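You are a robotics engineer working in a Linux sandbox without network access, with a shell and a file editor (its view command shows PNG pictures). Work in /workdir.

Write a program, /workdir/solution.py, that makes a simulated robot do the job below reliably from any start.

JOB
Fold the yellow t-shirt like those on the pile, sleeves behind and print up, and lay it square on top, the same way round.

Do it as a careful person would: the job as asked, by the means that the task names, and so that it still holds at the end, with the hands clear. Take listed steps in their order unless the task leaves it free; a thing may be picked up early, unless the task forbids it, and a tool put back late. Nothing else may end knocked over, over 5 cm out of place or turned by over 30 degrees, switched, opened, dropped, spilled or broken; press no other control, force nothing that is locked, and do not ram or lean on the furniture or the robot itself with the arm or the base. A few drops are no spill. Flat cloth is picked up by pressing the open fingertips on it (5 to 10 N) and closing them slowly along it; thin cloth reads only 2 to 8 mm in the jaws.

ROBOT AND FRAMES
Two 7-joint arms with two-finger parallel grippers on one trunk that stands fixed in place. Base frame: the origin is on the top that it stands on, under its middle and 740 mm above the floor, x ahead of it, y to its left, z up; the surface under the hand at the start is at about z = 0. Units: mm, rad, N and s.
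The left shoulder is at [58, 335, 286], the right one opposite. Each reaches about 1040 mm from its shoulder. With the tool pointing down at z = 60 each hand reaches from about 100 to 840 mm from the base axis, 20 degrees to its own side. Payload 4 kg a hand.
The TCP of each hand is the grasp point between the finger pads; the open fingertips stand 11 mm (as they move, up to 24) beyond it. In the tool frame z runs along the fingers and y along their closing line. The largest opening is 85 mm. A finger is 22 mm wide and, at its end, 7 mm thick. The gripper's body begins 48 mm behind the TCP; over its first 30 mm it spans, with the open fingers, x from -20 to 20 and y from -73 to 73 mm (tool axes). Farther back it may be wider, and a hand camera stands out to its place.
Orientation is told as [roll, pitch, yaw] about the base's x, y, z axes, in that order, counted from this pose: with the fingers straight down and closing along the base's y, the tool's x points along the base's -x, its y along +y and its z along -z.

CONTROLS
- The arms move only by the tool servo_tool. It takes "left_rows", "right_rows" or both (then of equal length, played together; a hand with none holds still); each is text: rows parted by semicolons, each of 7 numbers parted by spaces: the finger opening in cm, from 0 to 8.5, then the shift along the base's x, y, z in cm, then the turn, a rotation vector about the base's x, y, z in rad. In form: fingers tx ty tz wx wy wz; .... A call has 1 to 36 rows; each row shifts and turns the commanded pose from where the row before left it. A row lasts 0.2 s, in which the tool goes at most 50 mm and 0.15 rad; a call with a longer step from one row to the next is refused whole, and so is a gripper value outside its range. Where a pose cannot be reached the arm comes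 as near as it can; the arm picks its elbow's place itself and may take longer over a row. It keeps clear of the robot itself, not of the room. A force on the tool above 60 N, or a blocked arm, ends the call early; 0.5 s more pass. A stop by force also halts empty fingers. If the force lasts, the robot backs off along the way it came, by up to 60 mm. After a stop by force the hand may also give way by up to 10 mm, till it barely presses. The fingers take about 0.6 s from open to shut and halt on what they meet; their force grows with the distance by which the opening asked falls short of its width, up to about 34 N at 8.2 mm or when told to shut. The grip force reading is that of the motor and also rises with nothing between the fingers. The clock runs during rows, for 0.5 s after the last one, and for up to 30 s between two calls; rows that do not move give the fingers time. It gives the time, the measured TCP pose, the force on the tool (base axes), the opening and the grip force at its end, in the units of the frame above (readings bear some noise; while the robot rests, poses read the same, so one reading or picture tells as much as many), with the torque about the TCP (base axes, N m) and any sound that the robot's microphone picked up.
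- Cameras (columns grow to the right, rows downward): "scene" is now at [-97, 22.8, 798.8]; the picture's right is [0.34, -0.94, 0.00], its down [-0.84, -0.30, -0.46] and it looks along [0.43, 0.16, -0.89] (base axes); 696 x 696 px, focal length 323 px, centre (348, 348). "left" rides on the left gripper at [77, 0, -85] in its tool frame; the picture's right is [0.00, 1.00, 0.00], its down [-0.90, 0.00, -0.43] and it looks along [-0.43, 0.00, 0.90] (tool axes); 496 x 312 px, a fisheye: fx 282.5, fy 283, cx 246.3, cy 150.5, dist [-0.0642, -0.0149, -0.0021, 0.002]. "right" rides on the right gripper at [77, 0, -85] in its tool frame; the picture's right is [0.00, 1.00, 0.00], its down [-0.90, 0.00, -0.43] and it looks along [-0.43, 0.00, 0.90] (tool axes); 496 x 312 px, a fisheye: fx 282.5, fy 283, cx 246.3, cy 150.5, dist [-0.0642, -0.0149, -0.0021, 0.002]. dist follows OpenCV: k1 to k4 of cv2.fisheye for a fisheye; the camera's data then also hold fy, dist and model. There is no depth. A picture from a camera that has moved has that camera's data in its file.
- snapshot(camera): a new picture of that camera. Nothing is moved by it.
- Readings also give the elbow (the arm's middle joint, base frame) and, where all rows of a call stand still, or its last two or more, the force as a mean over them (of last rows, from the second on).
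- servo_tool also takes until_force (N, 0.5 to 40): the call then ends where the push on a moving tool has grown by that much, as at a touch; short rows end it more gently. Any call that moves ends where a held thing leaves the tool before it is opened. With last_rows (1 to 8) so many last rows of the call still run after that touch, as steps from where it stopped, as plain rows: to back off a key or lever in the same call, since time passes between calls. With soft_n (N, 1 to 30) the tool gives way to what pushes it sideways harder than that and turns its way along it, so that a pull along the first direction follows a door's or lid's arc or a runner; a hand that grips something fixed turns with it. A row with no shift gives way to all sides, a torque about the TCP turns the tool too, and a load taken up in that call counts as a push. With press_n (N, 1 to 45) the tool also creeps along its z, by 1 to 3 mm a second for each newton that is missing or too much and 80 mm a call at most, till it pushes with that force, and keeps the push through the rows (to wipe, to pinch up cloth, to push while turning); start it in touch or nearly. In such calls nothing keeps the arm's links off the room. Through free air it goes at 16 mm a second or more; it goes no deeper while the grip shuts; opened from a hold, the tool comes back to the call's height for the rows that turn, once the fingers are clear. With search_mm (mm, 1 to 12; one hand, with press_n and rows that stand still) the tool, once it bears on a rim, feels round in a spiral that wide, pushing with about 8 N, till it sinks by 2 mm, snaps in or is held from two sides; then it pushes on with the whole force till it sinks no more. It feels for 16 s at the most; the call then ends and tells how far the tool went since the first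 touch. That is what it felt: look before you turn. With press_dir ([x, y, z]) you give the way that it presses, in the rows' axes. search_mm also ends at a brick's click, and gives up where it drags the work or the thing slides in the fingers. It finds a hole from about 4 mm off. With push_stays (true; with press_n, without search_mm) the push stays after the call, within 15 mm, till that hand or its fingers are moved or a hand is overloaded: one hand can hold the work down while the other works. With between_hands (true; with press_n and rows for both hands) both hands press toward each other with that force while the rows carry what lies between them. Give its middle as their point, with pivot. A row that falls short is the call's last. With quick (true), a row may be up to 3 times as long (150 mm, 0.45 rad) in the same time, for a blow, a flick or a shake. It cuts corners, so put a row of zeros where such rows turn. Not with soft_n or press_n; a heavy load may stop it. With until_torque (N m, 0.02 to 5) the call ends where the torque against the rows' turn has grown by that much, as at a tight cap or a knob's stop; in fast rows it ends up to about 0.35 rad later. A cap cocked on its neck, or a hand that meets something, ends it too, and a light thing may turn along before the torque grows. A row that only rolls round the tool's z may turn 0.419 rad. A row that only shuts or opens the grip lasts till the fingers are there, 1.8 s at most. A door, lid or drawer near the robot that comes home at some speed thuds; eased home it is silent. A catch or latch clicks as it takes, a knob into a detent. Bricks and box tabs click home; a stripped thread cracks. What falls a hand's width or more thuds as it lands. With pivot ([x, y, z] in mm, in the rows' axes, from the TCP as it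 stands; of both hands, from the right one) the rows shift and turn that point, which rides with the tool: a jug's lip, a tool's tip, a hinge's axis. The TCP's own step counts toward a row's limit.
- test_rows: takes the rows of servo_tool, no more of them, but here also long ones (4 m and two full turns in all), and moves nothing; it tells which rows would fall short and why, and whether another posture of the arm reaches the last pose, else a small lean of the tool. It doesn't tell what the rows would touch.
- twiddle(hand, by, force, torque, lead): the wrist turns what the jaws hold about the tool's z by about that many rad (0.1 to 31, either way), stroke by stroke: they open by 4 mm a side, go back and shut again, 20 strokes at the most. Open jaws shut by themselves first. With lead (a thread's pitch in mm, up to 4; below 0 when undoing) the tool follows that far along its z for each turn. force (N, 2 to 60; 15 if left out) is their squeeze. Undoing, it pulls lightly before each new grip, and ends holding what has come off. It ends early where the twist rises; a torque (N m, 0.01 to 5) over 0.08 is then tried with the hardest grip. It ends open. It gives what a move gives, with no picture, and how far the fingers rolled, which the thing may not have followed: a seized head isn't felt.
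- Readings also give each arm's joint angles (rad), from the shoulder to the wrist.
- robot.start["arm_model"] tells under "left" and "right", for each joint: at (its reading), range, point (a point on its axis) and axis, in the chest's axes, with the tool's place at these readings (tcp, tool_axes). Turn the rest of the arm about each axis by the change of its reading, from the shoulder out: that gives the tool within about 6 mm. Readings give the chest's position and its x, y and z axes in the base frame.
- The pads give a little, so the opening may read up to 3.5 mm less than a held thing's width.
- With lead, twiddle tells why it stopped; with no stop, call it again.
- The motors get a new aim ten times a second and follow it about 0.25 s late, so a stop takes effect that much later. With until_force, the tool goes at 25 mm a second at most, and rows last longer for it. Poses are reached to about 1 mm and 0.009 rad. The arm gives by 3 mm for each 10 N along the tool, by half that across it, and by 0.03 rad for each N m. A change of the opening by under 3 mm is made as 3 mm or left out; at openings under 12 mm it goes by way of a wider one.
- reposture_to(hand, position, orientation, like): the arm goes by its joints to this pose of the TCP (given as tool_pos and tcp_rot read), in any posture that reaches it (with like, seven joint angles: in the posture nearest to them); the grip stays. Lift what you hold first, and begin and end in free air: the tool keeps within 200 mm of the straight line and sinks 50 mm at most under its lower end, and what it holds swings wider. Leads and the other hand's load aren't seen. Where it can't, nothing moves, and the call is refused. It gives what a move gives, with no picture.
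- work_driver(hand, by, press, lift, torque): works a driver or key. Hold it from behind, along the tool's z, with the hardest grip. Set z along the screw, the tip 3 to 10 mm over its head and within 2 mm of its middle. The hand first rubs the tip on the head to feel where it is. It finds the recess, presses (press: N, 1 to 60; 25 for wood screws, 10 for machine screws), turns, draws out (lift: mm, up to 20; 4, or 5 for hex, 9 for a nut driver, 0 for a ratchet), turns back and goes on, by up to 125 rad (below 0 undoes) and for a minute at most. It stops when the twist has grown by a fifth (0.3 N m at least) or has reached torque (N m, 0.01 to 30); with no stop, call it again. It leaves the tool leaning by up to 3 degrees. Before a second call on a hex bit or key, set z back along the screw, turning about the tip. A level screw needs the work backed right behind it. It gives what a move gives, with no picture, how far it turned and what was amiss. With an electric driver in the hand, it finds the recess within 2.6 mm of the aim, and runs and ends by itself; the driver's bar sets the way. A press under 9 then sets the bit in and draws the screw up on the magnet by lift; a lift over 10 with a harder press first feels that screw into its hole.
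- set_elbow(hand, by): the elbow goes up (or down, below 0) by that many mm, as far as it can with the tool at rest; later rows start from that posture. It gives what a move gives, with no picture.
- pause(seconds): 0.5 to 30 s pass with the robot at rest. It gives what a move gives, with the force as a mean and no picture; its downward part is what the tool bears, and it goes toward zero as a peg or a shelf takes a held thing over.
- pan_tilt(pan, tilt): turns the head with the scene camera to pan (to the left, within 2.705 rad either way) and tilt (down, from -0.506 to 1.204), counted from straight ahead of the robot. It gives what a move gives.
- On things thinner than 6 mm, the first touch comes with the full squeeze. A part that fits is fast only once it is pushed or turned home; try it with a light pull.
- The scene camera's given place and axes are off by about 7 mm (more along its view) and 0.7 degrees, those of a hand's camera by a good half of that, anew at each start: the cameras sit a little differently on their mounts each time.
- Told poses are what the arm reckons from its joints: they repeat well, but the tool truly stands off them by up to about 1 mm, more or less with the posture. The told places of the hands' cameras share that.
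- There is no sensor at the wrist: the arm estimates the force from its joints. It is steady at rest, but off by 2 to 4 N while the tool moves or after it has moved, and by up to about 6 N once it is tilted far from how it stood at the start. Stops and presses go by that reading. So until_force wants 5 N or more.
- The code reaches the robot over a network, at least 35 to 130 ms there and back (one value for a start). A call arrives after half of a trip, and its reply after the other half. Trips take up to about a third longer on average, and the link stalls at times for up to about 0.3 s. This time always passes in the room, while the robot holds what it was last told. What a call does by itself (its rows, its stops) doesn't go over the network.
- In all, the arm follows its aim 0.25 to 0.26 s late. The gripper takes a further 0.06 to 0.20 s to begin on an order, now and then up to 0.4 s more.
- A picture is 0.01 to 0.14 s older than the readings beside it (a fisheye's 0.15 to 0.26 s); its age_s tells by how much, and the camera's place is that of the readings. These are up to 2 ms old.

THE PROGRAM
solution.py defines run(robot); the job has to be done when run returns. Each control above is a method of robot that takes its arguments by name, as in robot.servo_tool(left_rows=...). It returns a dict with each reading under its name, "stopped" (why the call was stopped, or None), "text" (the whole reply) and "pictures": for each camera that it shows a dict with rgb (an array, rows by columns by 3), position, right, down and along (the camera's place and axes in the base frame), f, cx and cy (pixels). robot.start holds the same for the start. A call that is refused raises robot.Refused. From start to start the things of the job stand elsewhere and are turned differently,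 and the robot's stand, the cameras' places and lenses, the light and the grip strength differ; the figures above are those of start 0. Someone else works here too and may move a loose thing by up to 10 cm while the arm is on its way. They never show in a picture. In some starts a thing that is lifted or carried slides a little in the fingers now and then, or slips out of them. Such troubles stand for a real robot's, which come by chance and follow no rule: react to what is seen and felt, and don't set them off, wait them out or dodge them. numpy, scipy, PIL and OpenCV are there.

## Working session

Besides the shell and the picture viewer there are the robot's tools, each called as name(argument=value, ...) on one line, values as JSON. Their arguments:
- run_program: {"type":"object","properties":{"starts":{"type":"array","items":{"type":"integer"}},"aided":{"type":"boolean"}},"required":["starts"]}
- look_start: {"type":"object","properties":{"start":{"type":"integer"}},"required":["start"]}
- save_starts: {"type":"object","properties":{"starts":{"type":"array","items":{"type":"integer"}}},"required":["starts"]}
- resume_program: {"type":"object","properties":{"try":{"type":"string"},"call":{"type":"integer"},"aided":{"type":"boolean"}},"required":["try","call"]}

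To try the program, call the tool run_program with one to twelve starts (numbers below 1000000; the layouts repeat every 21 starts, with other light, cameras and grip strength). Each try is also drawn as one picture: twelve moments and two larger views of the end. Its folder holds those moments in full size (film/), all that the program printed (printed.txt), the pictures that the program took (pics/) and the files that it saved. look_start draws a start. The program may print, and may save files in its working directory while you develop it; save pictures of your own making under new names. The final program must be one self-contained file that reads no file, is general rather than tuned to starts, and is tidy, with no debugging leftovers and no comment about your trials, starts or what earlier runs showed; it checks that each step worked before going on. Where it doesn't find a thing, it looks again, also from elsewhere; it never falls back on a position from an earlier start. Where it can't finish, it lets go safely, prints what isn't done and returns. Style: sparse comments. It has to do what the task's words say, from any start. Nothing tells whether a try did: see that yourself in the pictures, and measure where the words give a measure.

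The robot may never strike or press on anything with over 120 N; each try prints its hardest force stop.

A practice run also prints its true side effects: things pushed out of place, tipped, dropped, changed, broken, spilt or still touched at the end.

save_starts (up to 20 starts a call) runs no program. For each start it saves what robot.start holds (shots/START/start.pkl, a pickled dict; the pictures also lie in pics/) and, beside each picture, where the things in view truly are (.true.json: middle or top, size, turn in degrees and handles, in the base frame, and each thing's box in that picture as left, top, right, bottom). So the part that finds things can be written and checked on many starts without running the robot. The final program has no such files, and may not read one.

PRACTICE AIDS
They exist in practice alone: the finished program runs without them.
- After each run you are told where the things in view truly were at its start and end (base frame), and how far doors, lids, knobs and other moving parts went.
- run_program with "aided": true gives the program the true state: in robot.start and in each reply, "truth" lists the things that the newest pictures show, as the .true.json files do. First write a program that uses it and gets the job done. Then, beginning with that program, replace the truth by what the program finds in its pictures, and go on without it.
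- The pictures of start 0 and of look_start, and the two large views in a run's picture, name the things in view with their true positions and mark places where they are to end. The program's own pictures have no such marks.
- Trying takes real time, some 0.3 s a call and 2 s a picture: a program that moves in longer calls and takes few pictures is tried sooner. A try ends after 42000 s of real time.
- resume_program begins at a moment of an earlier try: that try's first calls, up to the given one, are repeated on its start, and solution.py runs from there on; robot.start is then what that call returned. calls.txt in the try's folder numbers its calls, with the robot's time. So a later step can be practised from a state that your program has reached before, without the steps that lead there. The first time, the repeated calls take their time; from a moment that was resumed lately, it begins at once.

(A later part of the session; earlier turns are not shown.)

```bash
cd /workdir; cat src/a_geom.py src/b_room.py
```

```text
"""Spread the crumpled t-shirt face down, fold it like those on the pile and lay it on top.

Lengths are in mm, in the base frame. A hand's pose is the array
[x, y, z of the fingertips, heading of the hand's camera side, lean x, lean y, opening],
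where the lean is the way the fingers point, times their angle from straight down.
"""
import collections
import contextlib
import itertools

import cv2
import numpy as np
from scipy import ndimage, optimize
from scipy.spatial.transform import Rotation

HANDS = ("left", "right")
OTHER = {"left": "right", "right": "left"}
SENSE = {"left": -1, "right": 1}
SHOULDER = {"left": np.array([60.0, 330.0, 286.0]), "right": np.array([60.0, -330.0, 286.0])}
UPPER_ARM, FOREARM, HAND, TIP = 421.0, 314.0, 334.0, 24.0
UP = np.array([0.0, 0.0, 1.0])

# The garment, as (u, v): across from its middle and up from its hem.
HALF_WIDTH, LENGTH = 158.0, 436.0
HALF_OUTLINE = np.array([(0, 0), (158, 0), (163, 259), (201, 255), (238, 332), (128, 400),
                         (63, 427), (50, 435), (25, 427), (0, 425)], float)
OUTLINE = np.vstack([HALF_OUTLINE, HALF_OUTLINE[-2:0:-1] * (-1, 1)])
PRINT_RADIUS = 48.0
# A folded one, as (u, v) from the middle of its print.
PACK_HALF_WIDTH, PACK_FOLD, PACK_TOP, PACK_HEIGHT = 92.0, -74.0, 146.0, 21.0
PACK_OUTLINE = np.array([(0, -73), (72, -72), (82, -60), (88, 108), (62, 127), (49, 141), (25, 132), (0, 130)], float)


class Setback(Exception):
    """A step did not work, but the job can be taken up again."""


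class Stuck(Exception):
    """The job cannot be finished."""


# ---------------------------------------------------------------- geometry

def norm(v):
    return np.sqrt((np.asarray(v) ** 2).sum(-1))


def unit(v):
    return np.asarray(v) / (norm(v)[..., None] + 1e-9)


def dot(a, b):
    return (a * b).sum(-1)


def heading(v):
    return np.arctan2(v[..., 1], v[..., 0])


def way(angle):
    return np.stack([np.cos(angle), np.sin(angle)], -1)


def perp(v):
    return np.stack([-v[..., 1], v[..., 0]], -1)


def wrap(angle, period=2 * np.pi):
    return (angle + period / 2) % period - period / 2


def over(excess, scale):
    """Cost of going over a limit."""
    return (np.maximum(excess, 0) / scale) ** 2


def lifted(xy, z):
    xy = np.asarray(xy, float)
    return np.concatenate([xy, np.full(xy.shape[:-1] + (1,), float(z))], -1)


def grid(*axes):
    return np.stack(np.meshgrid(*axes, indexing="ij"), -1).reshape(-1, len(axes))


def along_line(points, step):
    """Evenly spaced points on a polyline."""
    points = np.asarray(points, float)
    run = np.r_[0, np.cumsum(norm(np.diff(points, axis=0)))]
    at = np.arange(0, run[-1], step)
    return np.stack([np.interp(at, run, column) for column in points.T], -1)


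def gap_to_segment(p, a, b):
    share = np.clip(dot(p - a, b - a) / (dot(b - a, b - a) + 1e-9), 0, 1)
    return norm(p - a - (b - a) * share[..., None])


class Frame:
    """A place and direction on the table, or an array of them; v runs toward the collar."""

    def __init__(self, origin, angle):
        self.origin, self.angle = np.asarray(origin, float), angle
        self.v = way(angle)
        self.u = perp(self.v)

    def __call__(self, u, v):
        return self.origin + self.u * u + self.v * v

    def __getitem__(self, index):
        return Frame(self.origin[index], self.angle[index])

    def world(self, uv):
        uv = np.asarray(uv, float)
        return self(uv[..., :1], uv[..., 1:])

    def local(self, xy):
        return np.stack([dot(xy - self.origin, self.u), dot(xy - self.origin, self.v)], -1)


# ---------------------------------------------------------------- arm model

BALL_RADII = np.array([16, 16, 28, 28, 26, 26, 42, 42, 42, 48, 44, 46, 68, 52, 52, 62, 50, 50], float)
CAMERA, PALM, WRIST, ELBOW, MOVING = slice(4, 6), 6, 9, 12, 14
JOINT_STEP = 0.19


def pose(xy, z, yaw, opening=0.0, lean=(0.0, 0.0)):
    return np.array([xy[0], xy[1], z, yaw, lean[0], lean[1], opening], float)


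def azimuth(hand, xy):
    return heading(np.asarray(xy)[..., :2] - SHOULDER[hand][:2])


def tool_axes(p):
    angle = norm(p[..., 4:6])[..., None]
    toward, side = unit(p[..., 4:6]), way(p[..., 3])
    part = dot(side, toward)[..., None]
    x = np.concatenate([side + toward * part * (np.cos(angle) - 1), part * np.sin(angle)], -1)
    z = np.concatenate([toward * np.sin(angle), -np.cos(angle)], -1)
    return x, np.cross(z, x), z


def arm_balls(hand, p, sway=0.0):
    """Centres of the balls that stand for the arm, from the fingers down; the elbow sways from its highest place."""
    x, y, z = tool_axes(p)
    tip, shoulder = p[..., :3], SHOULDER[hand]
    wrist = tip - HAND * z
    span, out = norm(wrist - shoulder)[..., None], unit(wrist - shoulder)
    foot = (span ** 2 + UPPER_ARM ** 2 - FOREARM ** 2) / (2 * span)
    rise = np.sqrt(np.maximum(UPPER_ARM ** 2 - foot ** 2, 0))
    elbow = shoulder + out * foot + unit(UP - out * out[..., 2:]) * rise + sway
    pads, jaw = tip - 28 * z, (p[..., 6:7] / 2 + 3) * y
    knuckle, camera = tip - 95 * z, tip - 122 * z + 80 * x
    balls = [pads + jaw, pads - jaw, knuckle + 42 * y, knuckle - 42 * y, camera + 26 * y, camera - 26 * y,
             tip - 150 * z, tip - 210 * z, tip - 275 * z,
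             wrist, (2 * wrist + elbow) / 3, (wrist + 2 * elbow) / 3,
             elbow, (2 * elbow + shoulder) / 3, (elbow + 2 * shoulder) / 3,
             shoulder, shoulder - 100 * UP, shoulder - 200 * UP]
    return np.stack(np.broadcast_arrays(*balls), -2)


def joint_cost(hand, p, balls):
    """How near a pose takes the joints to their ends."""
    wrist = balls[..., WRIST, :]
    span = wrist - SHOULDER[hand]
    bend = np.arccos(np.clip(dot(unit(wrist - balls[..., ELBOW, :]), unit(p[..., :3] - wrist)), -1, 1))
    return (over(norm(span) - 700, 9) + over(275 - norm(span), 8) + over(160 - norm(span[..., :2]), 12)
            + over(bend - 1.88, 0.04) + over(np.abs(p[..., 3] - heading(span)) - 2.55, 0.15))


def clearance(balls, others, radii=BALL_RADII, count=MOVING):
    """The least gap between the first so many balls of an arm and other balls."""
    squares = ((balls[..., :count, :] ** 2).sum(-1)[..., None] + (others ** 2).sum(-1)[..., None, :]
               - 2 * balls[..., :count, :] @ np.swapaxes(others, -1, -2))
    return (np.sqrt(np.maximum(squares, 0)) - BALL_RADII[:count, None] - radii).min((-1, -2))


def clash_cost(*args):
    return over(20 - clearance(*args), 9)


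class Chain:
    """An arm's joints. The robot turns them as little as it can, so their course can be foreseen."""

    def __init__(self, model, chest):
        self.at, self.limits = np.array(model["at"]), np.array(model["range"])
        self.points = np.array([*model["point"], model["tcp"]]) + chest
        self.axes, self.tool = unit(model["axis"]), np.array(model["tool_axes"])

    def place(self, joints):
        """A point on each joint and the TCP, the joints' axes, and the tool's axes."""
        turns = Rotation.from_rotvec(self.axes * (joints - self.at)[:, None]).as_matrix()
        turns = np.array(list(itertools.accumulate(turns, np.matmul)))
        links = (turns @ np.diff(self.points, axis=0)[..., None])[..., 0]
        return np.cumsum([self.points[0], *links], 0), (turns @ self.axes[..., None])[..., 0], self.tool @ turns[-1].T

    def course(self, joints, path):
        """At each node the elbow's place, the strain on the joints, and the rows they need to get there."""
        elbows, strain, rows = [], [], []
        for a, b in zip([path[0], *path], path):
            count = 1 + int(max(norm(b[:3] - a[:3]) / 35, norm(b[3:6] - a[3:6]) / 0.2))
            poses, fastest = np.vstack([np.linspace(a, b, count + 1)[1:], b]), 0
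            for p, goal in zip(poses, np.stack(tool_axes(poses), 1)):
                points, axes, tool = self.place(joints)
                miss = np.r_[(p[:3] - TIP * goal[2] - points[-1]) / 1000, np.cross(tool, goal).sum(0) / 2]
                effect = np.c_[np.cross(axes, points[-1] - points[:-1]) / 1000, axes]
                step = effect @ np.linalg.solve(effect.T @ effect + 1e-4 * np.eye(6), miss)
                joints, fastest = joints + step, max(fastest, np.abs(step).max())
            elbows.append(points[3])
            strain.append(over(np.abs(joints - self.limits.mean(1)) - np.ptp(self.limits, axis=1) / 2 + 0.1, 0.03).sum())
            rows.append(min(fastest, 0.5) * count / JOINT_STEP)
        return np.array(elbows), np.array(strain), np.array(rows)


# ---------------------------------------------------------------- pictures

FELT = np.array([-0.27, 0.23])


def project(camera, points):
    """Pixel columns and rows of points; the camera's place and axes may be arrays."""
    ray = points - np.asarray(camera["position"], float)
    x, y, z = (dot(ray, np.asarray(camera[axis], float)) for axis in ("right", "down", "along"))
    off = np.hypot(x, y) + 1e-9
    angle = np.minimum(np.arctan2(off, z), 1.4)
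    if camera.get("model") == "fisheye":
        radius = angle * (1 + sum(k * angle ** (2 * i + 2) for i, k in enumerate(camera["dist"])))
    else:
        radius = np.tan(angle)
    return (camera["cx"] + camera["f"] * radius * x / off,
            camera["cy"] + camera.get("fy", camera["f"]) * radius * y / off)


def in_sight(camera, column, row):
    """Inside the picture, and in a hand's picture not behind its open fingers."""
    rows, columns = camera["rgb"].shape[:2]
    inside = (column > 2) & (column < columns - 3) & (row > 2) & (row < rows - 3)
    if camera.get("model") == "fisheye":
        aside = np.abs(column - camera["cx"])
        inside &= (aside < 205) & ((row < camera["cy"] + 30) | (aside < 76))
    return inside


def unhidden(camera, points):
    """Which points are not behind the robot, given as rows of x, y, z, radius."""
    eye, robot = np.asarray(camera["position"], float), camera["robot"]
    reach = norm(robot[:, :3] - eye)
    cone = np.sqrt(1 - np.minimum((robot[:, 3] + 8) / reach, 0.9) ** 2)
    rays = points - eye
    return ~((unit(rays) @ unit(robot[:, :3] - eye).T > cone) & (norm(rays)[..., None] > reach - 50)).any(-1)


def sharpness(camera, points):
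    """How well a camera shows points of the table: 1 straight below it from 400 mm."""
    ray = np.asarray(camera["position"], float) - points
    return 400 * ray[..., 2] ** 2 / norm(ray) ** 3


def chroma(rgb):
    logs = np.log(rgb.astype(np.float32) + 4)
    return logs[..., 0] - logs[..., 1], logs[..., 1] - logs[..., 2]


def balanced(rgb):
    """The picture with its colour cast taken out, going by the felt."""
    red, green = chroma(rgb[::4, ::4])
    felt = (red < -0.12) & (green > 0) & (rgb[::4, ::4, 1] > 50)
    if felt.mean() < 0.03:
        return rgb
    gains = np.exp([FELT[0] - np.median(red[felt]), 0, np.median(green[felt]) - FELT[1]])
    return (rgb * gains / gains.max()).astype(np.uint8)


def disc(radius):
    return cv2.getStructuringElement(cv2.MORPH_ELLIPSE, (2 * int(radius) + 1,) * 2)


def pieces(mask, least):
    """The connected parts of a mask that have at least so many pixels, largest first."""
    _, labels, stats, _ = cv2.connectedComponentsWithStats(mask.astype(np.uint8))
    areas = stats[1:, cv2.CC_STAT_AREA]
    return [labels == i + 1 for i in np.argsort(-areas) if areas[i] >= least]


class TopView:
    """A level plane as seen from straight above, pieced together from pictures."""

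    def __init__(self, low, high, z, step):
        self.low, self.z, self.step = np.asarray(low, float), z, step
        xy = np.meshgrid(np.arange(low[0], high[0], step), np.arange(low[1], high[1], step))
        self.xy = np.stack(xy, -1).astype(np.float32)
        self.rgb = np.zeros(self.xy.shape[:2] + (3,), np.uint8)
        self.quality = np.zeros(self.xy.shape[:2], np.float32)
        self.bare = np.zeros(self.xy.shape[:2], bool)

    def add(self, camera, weight=1.0):
        points = lifted(self.xy, self.z)
        column, row = (a.astype(np.float32) for a in project(camera, points))
        skip = max(int(8 / self.step), 1)
        clear = cv2.resize(unhidden(camera, points[::skip, ::skip]).astype(np.uint8), self.quality.shape[::-1])
        quality = weight * sharpness(camera, points) * in_sight(camera, column, row) * clear
        better = quality > self.quality * 1.5
        rgb = cv2.remap(camera["rgb"], column, row, cv2.INTER_CUBIC)
        self.rgb[better], self.quality[better] = rgb[better], quality[better]
        self.bare |= (quality > 0.2) & (chroma(cv2.blur(rgb, (3, 3)))[0] < FELT[0] / 2)
        return better

    def pixel(self, xy):
        return (np.asarray(xy, float) - self.low) / self.step

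    def read(self, image, xy):
        where = self.pixel(xy)
        return ndimage.map_coordinates(image, [where[..., 1], where[..., 0]], np.float32, order=1, mode="nearest")

    def polygon(self, xy):
        mask = np.zeros(self.quality.shape, np.uint8)
        return cv2.fillPoly(mask, [np.round(self.pixel(xy)).astype(np.int32)], 1) > 0

    def grown(self, mask, by):
        return self.distance(mask) <= by

    def distance(self, mask):
        """Signed distance from a mask, below zero inside it."""
        inside = mask.astype(np.uint8)
        pixels = cv2.distanceTransform(1 - inside, cv2.DIST_L2, 5) - cv2.distanceTransform(inside, cv2.DIST_L2, 5)
        return self.step * np.clip(pixels, -1e4, 1e4)

    def colours(self):
        return chroma(cv2.GaussianBlur(self.rgb, (0, 0), max(0.6, 1.2 / self.step)))

    def yellow(self):
        red, green = self.colours()
        plain = (red > -0.07) & (green > 0.39) & (green - 1.3 * red > 0.28) & (self.rgb[..., 0] > 45)
        glaring = (self.rgb[..., :2].min(-1) > 212) & (green > 0.2) & (green - 2 * red > 0.2)
        return plain | glaring

    def blue(self):
        red, green = self.colours()
        return (green < -0.25) & (np.abs(red - 0.05) < 0.4) & (self.rgb[..., 2] > 60)

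    def hull(self, points):
        return self.polygon(cv2.convexHull(np.float32(points))[:, 0])

    def garments(self):
        """Yellow cloth together with its prints."""
        cloth = self.yellow()
        near = self.grown(cloth, 9)
        for ring in pieces(self.blue(), 120 / self.step ** 2):
            if near[ring].mean() > 0.15:
                cloth |= self.grown(self.hull(self.xy[ring]), 2)
        return cv2.morphologyEx(cloth.astype(np.uint8), cv2.MORPH_CLOSE, disc(2.6 / self.step)) > 0

    def footprint(self, place):
        """The garments at this place, less their flanks, which some picture shows to be felt."""
        solid = cv2.morphologyEx((self.garments() & ~self.bare).astype(np.uint8), cv2.MORPH_OPEN, disc(3 / self.step))
        near = norm(self.xy - place) < 80
        return ndimage.binary_fill_holes(sum((part for part in pieces(solid, 500) if part[near].any()), near))


# ---------------------------------------------------------------- the room

MAST = np.array([(0, 0, 20, 54), (0, 0, 90, 32), (0, 0, 150, 32), (0, 0, 210, 32), (5, 0, 270, 34),
                 (-50, 0, 330, 30), (-70, 0, 400, 30), (-85, 0, 470, 30)], float)
BASES = {hand: np.array([(*SHOULDER[hand][:2], z, 52) for z in (30, 95, 160, 225, 286)]) for hand in HANDS}


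class Room:
    """The table, what stands round it and what lies on it."""

    def __init__(self, pictures):
        view = TopView((-700, -1150), (1100, 1150), 0, 4)
        for picture in pictures:
            view.add(picture)
        red, green = view.colours()
        greenish = (red < -0.12) & (green > 0.08) & (norm(view.xy - (250, 0)) < 400)
        if greenish.sum() < 2000:
            raise Stuck("the table is not in sight")
        unlike = np.hypot(red - np.median(red[greenish]), green - np.median(green[greenish]))
        felt = cv2.morphologyEx((unlike < 0.13).astype(np.uint8), cv2.MORPH_OPEN, disc(2))
        parts = [part for part in pieces(felt, 600) if np.median(unlike[part]) < 0.075]
        centre, size, turn = cv2.minAreaRect(view.xy[np.any(parts, 0)])
        angle = np.radians(turn) + (size[0] < size[1]) * np.pi / 2
        self.normals = way(angle + np.arange(4) * np.pi / 2)
        self.edges = self.normals @ centre + np.tile([max(size), min(size)], 2) / 2
        corners = cv2.boxPoints((centre, size, turn))
        self.low, self.high = corners.min(0) - 80, corners.max(0) + 80

        # A long side counts as walled unless grey floor shows beyond it; a near wall takes on the felt's green.
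        tint = [self.tint_beyond(view, green - red, side) for side in (1, 3)]
        self.open = np.array([False, tint[0] < tint[1] - 0.08, False, tint[1] < tint[0] - 0.08])
        self.walls = self.edges + np.where(self.open, 400, [130, 32, 130, 32])

        bare = ~view.grown(view.quality == 0, 16) & (self.beyond_edge(view.xy).max(-1) < -14)
        for garment in pieces(view.yellow(), 250):
            bare &= ~view.grown(view.hull(view.xy[garment]), 30)
        coloured = bare & (unlike > 0.3) & (np.hypot(red, green) > 0.3)
        self.clutter = [view.xy[part] for part in pieces(view.grown(coloured, 12), 150)]

        self.map = TopView(self.low - 200, self.high + 200, 0, 10)
        self.pile = None
        self.chart()

    def beyond_edge(self, xy):
        return xy @ self.normals.T - self.edges

    def tint_beyond(self, view, greenness, side):
        band = Frame(self.normals[side] * self.edges[side], heading(self.normals[side]))
        places = band.world(grid(np.arange(-450, 450, 10), np.arange(50, 200, 10)))
        places = places[view.read(view.quality, places) > 0.01]
        return np.median(view.read(greenness, places)) if len(places) > 100 else np.nan

    def note_pile(self, pile, top):
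        self.pile, self.pile_top = pile, top
        self.chart()

    def pile_outline(self, margin=0.0):
        side = PACK_HALF_WIDTH + margin
        return self.pile.world([(-side, PACK_FOLD - margin), (side, PACK_FOLD - margin),
                                (side, PACK_TOP + margin), (-side, PACK_TOP + margin)])

    def pile_gap(self, xy):
        """How far places lie outside the pile's edges."""
        middle = (0, (PACK_FOLD + PACK_TOP) / 2)
        return (np.abs(self.pile.local(xy) - middle) - (PACK_HALF_WIDTH, (PACK_TOP - PACK_FOLD) / 2)).max(-1)

    def chart(self):
        """Maps of how high things stand, and of what it costs to lay, pinch, carry and heap cloth at a place."""
        xy = self.map.xy
        taken = norm(xy - MAST[0, :2]) < 58
        for hand in HANDS:
            taken |= norm(xy - SHOULDER[hand][:2]) < 50
        self.height = np.full(taken.shape, -50.0, np.float32)
        things = [(points, 25) for points in self.clutter]
        if self.pile is not None:
            things.append((self.pile_outline(3), self.pile_top))
        for points, top in things:
            taken |= self.map.hull(points)
            self.height[self.map.grown(self.map.hull(points), 25)] = top
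        room, beyond = self.map.distance(taken), self.beyond_edge(xy)
        self.cloth_cost = (over(32 - room, 20) + over(70 - xy[..., 0], 90)
                           + over(beyond - np.where(self.open, 5, -15), np.where(self.open, 50, 18)).sum(-1))
        self.pinch_cost = over(70 - room, 22) + over(beyond + np.where(self.open, 15, 45), 20).sum(-1)
        self.fall_cost = over(beyond[..., self.walls - self.edges > 60] + 110, 45).sum(-1)
        self.heap_cost = self.fall_cost + over(170 - room, 35) + over(beyond.max(-1) + 150, 35) + over(200 - xy[..., 0], 40)

    def lookup(self, table, xy):
        where = np.clip(np.round(self.map.pixel(xy)).astype(int), 0, np.array(table.shape[1::-1]) - 1)
        return table[where[..., 1], where[..., 0]]

    def intrusion(self, balls):
        """How far an arm reaches into the margin kept from the walls and the table top."""
        moving, radii = balls[..., :MOVING - 1, :], BALL_RADII[:MOVING - 1]
        walls = (moving[..., :2] @ self.normals.T - self.walls).max(-1) + radii + 20 * (np.arange(MOVING - 1) == ELBOW)
        return np.maximum(walls.max(-1), (radii + 25 - moving[..., 2])[..., 2:].max(-1))

    def widen_margin(self, balls):
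        """Takes the wall nearest to a blocked arm to be nearer still."""
        depth = (balls[:MOVING, :2] @ self.normals.T - self.walls + BALL_RADII[:MOVING, None]).max(0)
        if depth.max() > -60:
            self.walls[depth.argmax()] += min(depth.max(), 0) - 15

    def pose_cost(self, hand, p, balls):
        fixed, gripper = np.vstack([MAST, BASES[OTHER[hand]]]), balls[..., :PALM, :]
        sunk = self.lookup(self.height, gripper[..., :2]) + BALL_RADII[:PALM] - gripper[..., 2]
        return (joint_cost(hand, p, balls) + over(self.intrusion(balls), 4) + over(sunk.max(-1) + 6, 3)
                + clash_cost(balls, fixed[:, :3], fixed[:, 3])
                + clash_cost(balls, BASES[hand][:, :3], BASES[hand][:, 3], WRIST))


# ---------------------------------------------------------------- the pile

def pack_match(view, yellow, centre, angles):
    """How well the outline of a folded shirt round this print fits, for each angle."""
    half = along_line(PACK_OUTLINE, 6)
    out = -perp(unit(np.gradient(half, axis=0)))
    rim, out = (np.vstack([part, part * (-1, 1)]) for part in (half, out))
    frames = Frame(centre, angles[:, None])
    return np.mean([np.sign(-d) * view.read(yellow, frames.world(rim + d * out)).mean(1)
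                    for d in (-12, -7, -4, -1.5, 1.5, 4, 7, 12)], 0) * 2


def find_packs(view):
    """Folded shirts with their print up, as (match, frame at the print, radius of the print)."""
    yellow, found = view.garments().astype(np.float32), []
    blue = cv2.morphologyEx(view.blue().astype(np.uint8), cv2.MORPH_CLOSE, disc(5 / view.step))
    for ring in pieces(blue, 1200 / view.step ** 2):
        hull = cv2.convexHull(view.xy[ring])
        moments = cv2.moments(hull)
        radius = np.sqrt(moments["m00"] / np.pi)
        if not 0.8 < radius / PRINT_RADIUS < 1.3:
            continue
        centre = np.array([moments["m10"], moments["m01"]]) / moments["m00"]
        angles = np.radians(np.arange(0, 360, 0.5))
        match = ndimage.gaussian_filter1d(pack_match(view, yellow, centre, angles), 3, mode="wrap")
        found.append((match.max(), Frame(centre, angles[match.argmax()]), radius))
    return sorted(found, key=lambda pack: -pack[0])
```

```bash
cd /workdir; cat src/c_arms.py
```

```text
# ---------------------------------------------------------------- moving the arms

# A path is an array of poses with two more columns: how firmly the jaws are to stay level, and the stage.
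FIRM, STAGE = 7, 8
APPROACH, DOWN, PINCH, CARRY, RELEASE, RETURN = range(6)
LEANS = grid(np.arange(-1.25, 1.3, 0.125), np.arange(-1.25, 1.3, 0.125))
LEANS = LEANS[norm(LEANS) < 1.26]
LEAN_STEPS = norm(LEANS[:, None] - LEANS) ** 2
NIP_OPENING = 38.0
UNSAFE = 1e5


def node(p, stage, firm=0.0):
    return np.r_[p[:7], firm, stage]


def halved(run):
    """A run of things with the middles between them put in."""
    twice = np.repeat(run, 2, axis=0)
    return (twice[1:] + twice[:-1]) / 2


def refined(paths):
    """The paths of the hands with nodes put in between, the same number for each."""
    counts = np.max([np.ceil(norm(np.diff(p[:, :3], axis=0)) / 94) for p in paths.values()], 0)
    stages = next(iter(paths.values()))[1:, STAGE]
    free = (stages == APPROACH) | (stages == RETURN)
    counts = np.maximum(counts, np.where(free, 4, 1)).astype(int)
    result = {}
    for hand, path in paths.items():
        nodes, base = [path[:1]], SHOULDER[hand][:2]
        for a, b, count, skirt in zip(path, path[1:], counts, free):
            leg = np.linspace(a, b, count + 1)[1:]
            leg[:, STAGE] = b[STAGE]
            leg[:-1, FIRM] = min(a[FIRM], b[FIRM])
            if skirt:
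                least = min(270, norm(a[:2] - base), norm(b[:2] - base))
                out = leg[:, :2] - base
                leg[:, :2] = base + unit(out) * np.maximum(norm(out), least)[:, None]
            nodes.append(leg)
        result[hand] = np.vstack(nodes)
    return result


class Track:
    """One hand's path, with what each lean of the tool would cost at each node."""

    def __init__(self, room, hand, path, extra=0.0, sway=np.zeros((1, 3))):
        self.room, self.hand, self.path, self.extra = room, hand, path, extra
        self.poses = np.repeat(path[:, None, :7], len(LEANS), 1).astype(np.float32)
        # In a pinch both fingertips have to bear, so the tool leans only about the jaws' closing line.
        closing = perp(way(path[:, None, 3])) * np.isin(path[:, STAGE], (DOWN, PINCH))[:, None, None]
        tipped = dot(LEANS - path[:, None, 4:6], closing)
        self.poses[..., 4:6] = LEANS - closing * tipped[..., None]
        self.balls = arm_balls(hand, self.poses, sway[:, None]).astype(np.float32)
        self.cost = self.node_costs(self.poses, self.balls) + over(np.abs(tipped) - 0.09, 0.05)
        for end in (0, -1):
            self.cost[end] = np.where(np.arange(len(LEANS)) == norm(LEANS - path[end, 4:6]).argmin(), 0, 1e4)
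        self.bound = self.rating(self.cost.min(1))

    def node_costs(self, poses, balls):
        off = poses[..., 4:6] - self.path[:, None, 4:6]
        tipped = dot(off, perp(way(self.path[:, None, 3])))
        leaning = 1.5 * norm(off) ** 2 + self.path[:, FIRM, None] * (tipped ** 2 + 0.3 * norm(off) ** 2)
        return self.room.pose_cost(self.hand, poses, balls) + leaning

    def rating(self, costs):
        return self.extra + costs.max() + 0.1 * costs.sum()

    def solve(self, others=None):
        """The cheapest smooth run of leans clear of the other arm's balls, as (path, balls, cost)."""
        cost = self.cost
        if others is not None:
            clash = clash_cost(self.balls, others[:, None].astype(np.float32))
            cost = cost + np.vstack([0 * clash[:1], clash[1:]])
        steps = norm(np.diff(self.path[:, :3], axis=0))
        total, came_from = cost[0], []
        for step, here in zip(steps, cost[1:]):
            through = total + LEAN_STEPS * 900 / (step + 4)
            came_from.append(through.argmin(1))
            total = through.min(1) + here
        picks = [total.argmin()]
        for back in came_from[::-1]:
            picks.append(back[picks[-1]])
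        index = np.arange(len(cost)), np.array(picks[::-1])
        path = self.path.copy()
        path[1:-1, 4:6] = self.poses[index][1:-1, 4:6]
        x, y, _ = tool_axes(path)
        path[1:-1, 2] += (10 * np.abs(x[:, 2]) + (path[:, 6] / 2 + 4) * np.abs(y[:, 2]))[1:-1]
        return path, self.balls[index], self.rating(cost[index])

    def judge(self, path, balls, others, strain):
        """The cost of a solved path with the arm as it will really stand."""
        costs = self.node_costs(path[:, None], balls[:, None])[:, 0] + clash_cost(balls, others) + strain
        intrusion = self.room.intrusion(balls)
        gaps = clearance(halved(balls), halved(np.broadcast_to(others, balls.shape)))
        unsafe = intrusion[1:].max() > max(10, intrusion[0]) or gaps[1:].min() < min(-8, gaps[0] - 3)
        return self.rating(costs[1:]) + UNSAFE * unsafe


class Arms:
    def __init__(self, robot):
        self.robot, self.reading = robot, robot.start
        self.opening = {hand: min(self.reading[hand + "_width"], 85.0) for hand in HANDS}
        self.room = self.home = None
        self.mount, self.chains = {}, {}
        for hand in HANDS:
            self.chains[hand] = Chain(robot.start["arm_model"][hand], robot.start["chest position"])
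            camera, p = robot.start["pictures"][hand], self.pose(hand)
            axes = np.array(tool_axes(p))
            self.mount[hand] = dict(camera, position=axes @ (camera["position"] - p[:3]),
                                    **{name: axes @ camera[name] for name in ("right", "down", "along")})

    def pose(self, hand):
        turn = Rotation.from_euler("xyz", self.reading[hand + "_tcp_rot"])
        z = turn.apply(-UP)
        lean = unit(z[:2]) * np.arccos(np.clip(-z[2], -1, 1))
        tip = np.array(self.reading[hand + "_tool_pos"]) + TIP * z
        yaw = heading((Rotation.from_rotvec([-lean[1], lean[0], 0]) * turn).apply([-1, 0, 0]))
        wound = azimuth(hand, tip) + self.joints(hand)[6] * SENSE[hand]
        return pose(tip, tip[2], wound + wrap(yaw - wound), self.opening[hand], lean)

    def joints(self, hand):
        return np.array(self.reading[hand + "_joint angles"], float)

    def balls(self, hand):
        p = self.pose(hand)
        return arm_balls(hand, p, self.reading[hand + "_elbow"] - arm_balls(hand, p)[ELBOW])

    def holds(self, hand, least=0.8):
        return self.opening[hand] < 20 and self.reading[hand + "_width"] > least

    def picture(self, name, reply=None):
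        """A camera's picture, with the parts of the robot that may hide things in it."""
        camera = (reply or self.robot.snapshot(camera=name))["pictures"][name]
        parts = [MAST]
        for hand in HANDS:
            chain = np.vstack([np.c_[self.balls(hand), BALL_RADII], (*SHOULDER[hand][:2], 20, 45)])
            if hand != name:
                p = self.pose(hand)
                _, y, z = tool_axes(p)
                parts.append([(*(p[:3] - back * z + side * y), 24) for back in (25, 60) for side in (-48, 48)])
            parts.append(along_line(chain[ELBOW if hand == name else 0:], 35))
        return dict(camera, rgb=balanced(camera["rgb"]), robot=np.vstack(parts))

    def rows(self, paths, step, turn, paced=True):
        """Rows of servo_tool that lead from the present poses through the paths, at a pace the joints can keep."""
        def between(poses):
            x, y, z = tool_axes(poses)
            turns = Rotation.from_matrix(np.stack([x, y, z], -1))
            return np.c_[poses[1:, 6] / 10, np.diff(poses[:, :3] - TIP * z, axis=0) / 10,
                         (turns[1:] * turns[:-1].inv()).as_rotvec()]

        paths = {hand: np.vstack([self.pose(hand), path[:, :7]]) for hand, path in paths.items()}
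        needs = [self.chains[hand].course(self.joints(hand), path)[2][1:] if paced else np.abs(np.diff(path[:, 3])) / 2
                 for hand, path in paths.items()]
        rows = {hand: [] for hand in paths}
        for i, count in enumerate(1 + np.max(needs, 0).astype(int)):
            while True:
                legs = {hand: between(np.linspace(path[i], path[i + 1], count + 1)) for hand, path in paths.items()}
                if all(norm(leg[:, 1:4]).max() * 10 <= step and norm(leg[:, 4:]).max() <= turn
                       for leg in legs.values()):
                    break
                count += 1
            for hand, leg in legs.items():
                leg[:, 0] = paths[hand][i + 1, 6] / 10
                rows[hand].extend(leg)
        return rows

    @staticmethod
    def as_text(rows):
        return {hand + "_rows": "; ".join(" ".join(f"{v:.4f}" for v in row) for row in hand_rows)
                for hand, hand_rows in rows.items()}

    def play(self, rows, **options):
        """Returns why the arms stopped early, or None."""
        for first in range(0, len(next(iter(rows.values()))), 36):
            part = {hand: hand_rows[first:first + 36] for hand, hand_rows in rows.items()}
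            self.reading = self.robot.servo_tool(**self.as_text(part), **options)
            if self.reading["stopped"]:
                for hand in rows:
                    if f"{hand} hand" in self.reading["stopped"] and "something outside" in self.reading["stopped"]:
                        self.room.widen_margin(self.balls(hand))
                return self.reading["stopped"]
            self.opening.update({hand: hand_rows[-1][0] * 10 for hand, hand_rows in part.items()})
        return None

    def follow(self, paths, quick=False, slack=10.0, pace=1.0):
        """Moves through the paths; returns why the hands did not arrive, or None."""
        for _ in range(2):
            stopped = (self.play(self.rows(paths, 125, 0.42), quick=True) if quick
                       else self.play(self.rows(paths, 48 * pace, 0.145 * pace)))
            if stopped:
                return stopped
            if all(norm(self.pose(hand)[:3] - path[-1, :3]) < slack for hand, path in paths.items()):
                return None
            paths, quick = self.still_ahead(paths), False
        return "a hand fell short"

    def still_ahead(self, paths):
        gaps = sum(norm(path[:, :3] - self.pose(hand)[:3]) for hand, path in paths.items())
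        first = min(gaps.argmin() + 1, len(gaps) - 1)
        return {hand: path[first:] for hand, path in paths.items()}

    def in_reach(self, paths):
        paths = {hand: path[path[:, STAGE] < RETURN][1:] for hand, path in paths.items()}
        count = len(next(iter(paths.values())))
        keep = np.unique(np.linspace(0, count - 1, min(count, 33)).round().astype(int))
        rows = self.rows({hand: path[keep] for hand, path in paths.items()}, 1000, 3, False)
        try:
            return "fall short" not in self.robot.test_rows(**self.as_text(rows))["text"]
        except self.robot.Refused:
            return True

    def fitted(self, tracks):
        """The leans of the tracks fitted to each other, as (cost, paths)."""
        if len(tracks) == 1:
            (hand, track), = tracks.items()
            path, _, cost = track.solve(self.balls(OTHER[hand])[None])
            return cost, {hand: path}
        balls = {hand: track.solve()[1] for hand, track in tracks.items()}
        # The first pass yields only half of the way, so that both hands share the dodging.
        balls["left"] = (balls["left"] + tracks["left"].solve(balls["right"])[1]) / 2
        paths, costs = {}, {}
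        for hand in ("right", "left", "right"):
            paths[hand], balls[hand], costs[hand] = tracks[hand].solve(balls[OTHER[hand]])
        return sum(costs.values()), paths

    def joined(self, tracks):
        """The best paths for the tracks, as (cost, paths), allowing for how the elbows will sway on them."""
        plans = []
        for _ in range(3):
            hoped, paths = self.fitted(tracks)
            balls, sway, strain = {hand: self.balls(hand) for hand in HANDS}, {}, {}
            for hand, path in paths.items():
                elbows, strain[hand], _ = self.chains[hand].course(self.joints(hand), path)
                sway[hand] = elbows - arm_balls(hand, path)[:, ELBOW]
                balls[hand] = arm_balls(hand, path, sway[hand])
            cost = sum(tracks[hand].judge(path, balls[hand], balls[OTHER[hand]], strain[hand])
                       for hand, path in paths.items())
            plans.append((cost, paths))
            if cost < hoped + 4:
                break
            tracks = {hand: Track(self.room, hand, track.path, track.extra, sway[hand]) for hand, track in tracks.items()}
        return min(plans, key=lambda plan: plan[0])

    def move(self, goals, bearable=UNSAFE):
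        """A move through free air; returns why the hands did not arrive, or None."""
        paths = refined({hand: np.array([node(self.pose(hand), APPROACH), node(goal, APPROACH)])
                         for hand, goal in goals.items()})
        cost, paths = self.joined({hand: Track(self.room, hand, path) for hand, path in paths.items()})
        if cost >= bearable:
            return "the way is not clear"
        return self.follow({hand: path[1:] for hand, path in paths.items()}, quick=True)

    def straighten(self, hand):
        """Brings a swayed elbow back over the line from the shoulder to the wrist."""
        p, joints = self.pose(hand), self.joints(hand)
        balls = arm_balls(hand, p)
        if abs(joints[2]) < 0.3 or self.room.intrusion(balls) > 0:
            return
        out = azimuth(hand, balls[WRIST])
        tilt = np.arcsin(dot(balls[ELBOW, :2] - SHOULDER[hand][:2], way(out)) / UPPER_ARM)
        like = [SENSE[hand] * out, tilt, 0, joints[3], 0, joints[5], SENSE[hand] * (p[3] - out)]
        with contextlib.suppress(self.robot.Refused):
            self.reading = self.robot.reposture_to(hand=hand, position=list(self.reading[hand + "_tool_pos"]),
                                                   orientation=list(self.reading[hand + "_tcp_rot"]),
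                                                   like=[float(angle) for angle in like])

    def settle_in(self, room):
        """Chooses for each hand a place to wait, as far out to its own side as the room allows."""
        self.room, self.home = room, {}
        for hand in HANDS:
            angles = np.arange(-1.4, 1.45, 0.1)
            poses = np.array([pose(SHOULDER[hand][:2] + 390 * way(a), 200, a, 85) for a in angles])
            balls = arm_balls(hand, poses)
            cost = room.pose_cost(hand, poses, balls) + over(room.intrusion(balls) + 40, 15)
            self.home[hand] = poses[np.argmin(cost + np.abs(angles + 0.7 * SENSE[hand]))]

    def go_home(self):
        low = {hand: self.pose(hand)[None] + np.eye(7)[2] * 90 for hand in HANDS if self.pose(hand)[2] < 80}
        if low:
            self.follow(low)
        for hands in (HANDS, HANDS[:1], HANDS[1:], HANDS[:1]):
            away = {hand: self.home[hand] for hand in hands if norm(self.pose(hand)[:4] - self.home[hand][:4]) > 12}
            if away:
                self.move(away)
            for hand in hands:
                self.straighten(hand)

    def let_go(self):
        """Sets down what the hands hold, well within the table, and takes them clear."""
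        holding = [hand for hand in HANDS if self.holds(hand)]
        if holding and self.pose(holding[0])[2] > 130:
            if len(holding) == 1:
                self.move({OTHER[holding[0]]: self.home[OTHER[holding[0]]]})
            middle, xy = np.mean([self.pose(hand)[:2] for hand in holding], 0), self.room.map.xy
            cost = self.room.heap_cost + (norm(xy - middle) / 200) ** 2
            shift = np.r_[xy.reshape(-1, 2)[cost.argmin()] - middle, np.zeros(5)]
            self.move({hand: self.pose(hand) + shift for hand in holding})
            self.move({hand: pose(self.pose(hand), 110, self.pose(hand)[3], 0, self.pose(hand)[4:6]) for hand in holding})
        closed = [hand for hand in HANDS if self.opening[hand] < 20]
        if closed:
            self.play({hand: [[5, 0, 0, 0, 0, 0, 0]] * 4 for hand in closed})
        self.go_home()


class Grip:
    """A pinch across the cloth's edge: one finger outside it, the other on the cloth. Strictness is the cost of a skew."""

    def __init__(self, edge, out, depth=28.0, z=0.0, strictness=2.0):
        self.edge, self.out, self.z, self.strictness = np.asarray(edge, float), unit(out), z, strictness
        self.at = self.edge - self.out * depth


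def errand_tracks(arms, errand):
    """For each hand of {hand: (grip, route)} the best ways to turn its jaws; a route's yaws count from the pinch."""
    paths = {}
    for hand, (grip, route) in errand.items():
        over_it = pose(grip.at + grip.out * NIP_OPENING / 2, grip.z + 90, 0, NIP_OPENING)
        on_it = pose(over_it, grip.z + 7, 0, NIP_OPENING)
        paths[hand] = np.array([node(arms.pose(hand), APPROACH), node(over_it, APPROACH, 5), node(on_it, DOWN, grip.strictness),
                                node(pose(grip.at, grip.z + 4, 0, 0), PINCH, grip.strictness), *route,
                                node(arms.home[hand], RETURN)])
    paths, tracks = refined(paths), {}
    for hand, path in paths.items():
        grip, stage = errand[hand][0], path[:, STAGE]
        reached, leaving = np.argmax(stage == DOWN) - 1, np.argmax(stage == RETURN) - 1
        tracks[hand] = []
        for skew, half_turns in itertools.product((0, -0.35, 0.35, -0.75, 0.75, -1.15, 1.15, -1.57, 1.57), range(-2, 3)):
            extra = grip.strictness * (abs(skew) + skew ** 2)
            if len(tracks[hand]) == 4 and extra > tracks[hand][2].bound:
                break
            turned = path.copy()
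            turned[reached:leaving + 1, 3] += heading(perp(grip.out)) + half_turns * np.pi + skew
            turned[:reached + 1, 3] = np.linspace(path[0, 3], turned[reached, 3], reached + 1)
            turned[leaving:, 3] = np.linspace(turned[leaving, 3], path[-1, 3], len(path) - leaving)
            wound = np.abs(turned[:, 3] - azimuth(hand, turned)).max()
            if wound < 3.0:
                turned[reached:reached + 2, :2] = grip.at + way(heading(grip.out) + skew) * NIP_OPENING / 2
                tracks[hand].append(Track(arms.room, hand, turned, extra + 0.05 * wound))
                tracks[hand] = sorted(tracks[hand], key=lambda track: track.bound)[:4]
    return tracks


Plan = collections.namedtuple("Plan", "cost paths errand")


def choose_plan(arms, errands, good=12.0, bearable=150.0):
    """The plan for the best of (cost, errand) that the robot says it can follow, or None."""
    plans = []
    for extra, errand in errands:
        tracks, best = errand_tracks(arms, errand), bearable
        for picked in sorted(itertools.product(*tracks.values()), key=lambda p: sum(t.bound for t in p))[:8]:
            if sum(track.bound for track in picked) < best:
                plan = Plan(*arms.joined(dict(zip(tracks, picked))), errand)
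                if plan.cost < good:
                    if arms.in_reach(plan.paths):
                        return plan
                elif plan.cost < bearable:
                    plans.append((extra + plan.cost, plan))
                    best = min(best, plan.cost + 5)
    return next((plan for _, plan in sorted(plans, key=lambda pair: pair[0])[:14] if arms.in_reach(plan.paths)), None)


def pinch(arms, open_at, shut_at):
    """Presses the open fingers down and shuts them, the inner one staying in place.

    A hand that gets too little tries again deeper in the cloth; returns each hand's shift.
    """
    inward = {hand: unit(shut_at[hand][:2] - open_at[hand][:2]) for hand in open_at}
    hands, shifts = list(open_at), {}
    for wider in (0, 10, 20):
        opening, again, rows = NIP_OPENING + wider, {}, {}
        for hand in hands:
            shifts[hand] = inward[hand] * 0.9 * wider
            deeper = open_at[hand][:7] + np.r_[inward[hand] * 0.4 * wider, np.zeros(5)]
            again[hand] = np.array([arms.pose(hand) + np.eye(7)[2] * 8, deeper + np.eye(7)[2] * 25, deeper])
            again[hand][:, 6] = 25, opening, opening
            rows[hand] = [[opening / 10, 0, 0, 0, 0, 0, 0]] * 4
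            rows[hand] += [[opening / 60 * left, *inward[hand] * opening / 120, 0, 0, 0, 0] for left in range(5, -1, -1)]
        if wider:
            arms.follow(again, slack=14)
        trouble = arms.play(rows, press_n=10, press_dir=[0, 0, -1])
        hands = [hand for hand in hands if not arms.holds(hand, 1.85)]
        if trouble or not hands:
            break
    if trouble or not all(arms.holds(hand) for hand in open_at):
        raise Setback(trouble or "the pinch came up empty")
    return shifts


def carry_out(arms, paths, pace):
    """Pinches the cloth, takes it along the paths and lets go of it."""
    def part(*stages):
        return {hand: path[1:][np.isin(path[1:, STAGE], stages)] for hand, path in paths.items()}

    trouble = arms.follow(part(APPROACH), quick=True) or arms.follow(part(DOWN), slack=14)
    if trouble:
        raise Setback(trouble)
    shifts = pinch(arms, *({hand: path[-1] for hand, path in part(stage).items()} for stage in (DOWN, PINCH)))
    carry, leave = part(CARRY), part(RELEASE)
    for hand, shift in shifts.items():
        back = unit(carry[hand][-1, :2] - leave[hand][-1, :2]) * norm(shift)
        carry[hand][:, :2] += np.linspace(shift, back, len(carry[hand]))
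        leave[hand][:, :2] += back
    trouble = arms.follow(carry, pace=pace)
    if not trouble and not all(arms.holds(hand) for hand in paths):
        trouble = "the cloth slipped out"
    trouble = trouble or arms.follow(leave, slack=25)
    if trouble:
        raise Setback(trouble)
    arms.follow(part(RETURN), quick=True)
    arms.go_home()


# ---------------------------------------------------------------- routes

def release(xy, z, turn, out, lean=(0.0, 0.0), stroke=36.0):
    """Opens the jaws and strokes the pinched edge down flat on the way out."""
    return [node(pose(xy + out * 6, z + 2, turn, 24, lean), RELEASE, 3),
            node(pose(xy + out * 12, z + 3, turn, 24, lean), RELEASE, 3),
            node(pose(xy + out * stroke, z + 10, turn, 24, lean), RELEASE, 1),
            node(pose(xy + out * stroke, z + 90, turn, 24), RELEASE)]


def fold_route(grip, end, z):
    """Takes a pinched edge over in an arc."""
    middle, half = (grip.at + end) / 2, (grip.at - end) / 2
    route = [node(pose(middle + half * np.cos(a), 4 + 0.8 * norm(half) * np.sin(a) + (z - 4) * a / np.pi, 0,
                       0, unit(half) * 0.25 * a / np.pi), CARRY, grip.strictness / 2)
             for a in np.linspace(0, np.pi, 7)[1:]]
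    return route + release(end, z, 0, -unit(half), unit(half) * 0.25)


def haul_errand(grips, sides, lift_over, target, length, floors=(0.0, 0.0), drag=45.0, stroke=36.0, firm=0.0):
    """Lifts the cloth till it hangs, and draws it out so that it trails from the target along its v.

    The floors are the heights at which its lower end and the hands come down.
    """
    start = np.mean([grip.at for grip in grips.values()], 0)
    turn = 0.0
    if len(grips) == 2:
        bar = grips["left"].at - grips["right"].at
        turn = wrap(heading(target.u * sides["left"]) - np.pi / 2) - wrap(heading(bar) - np.pi / 2)
    base, floor = max(grip.z for grip in grips.values()), floors[1]
    top, touch = length + max(floor + 35, base + 20, 45), target(0, length + drag)
    steps = [(start + (lift_over - start) * 0.2, base + 0.3 * length, 0), (lift_over, top, 0)]
    count = 1 + int(abs(turn) / 0.45)
    steps += [(lift_over + (touch - lift_over) * k / count, top, turn * k / count) for k in range(1, count + 1)]
    steps += [(touch - target.v * 12, floors[0] + length - 12, turn), (target(0, 40), floor + 32, turn),
              (target.origin, floor + 10, turn)]
    errand = {}
    for hand, grip in grips.items():
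        arm = grip.at - start
        route = [node(pose(centre + norm(arm) * way(heading(arm) + angle), z, angle), CARRY, firm)
                 for centre, z, angle in steps]
        route[-1][FIRM] = max(firm, 3)
        errand[hand] = grip, route + release(route[-1][:2], floor + 8, turn, -target.v, stroke=stroke)
    return errand


def draw_route(grip, end):
    """Draws a pinched edge along, just above what it lies on."""
    route = [node(pose(xy, grip.z + rise, 0), CARRY, 5)
             for xy, rise in ((grip.at + grip.out * 10, 22), (end - grip.out * 10, 22), (end, 10))]
    return route + release(end, grip.z + 8, 0, grip.out, stroke=26)
```

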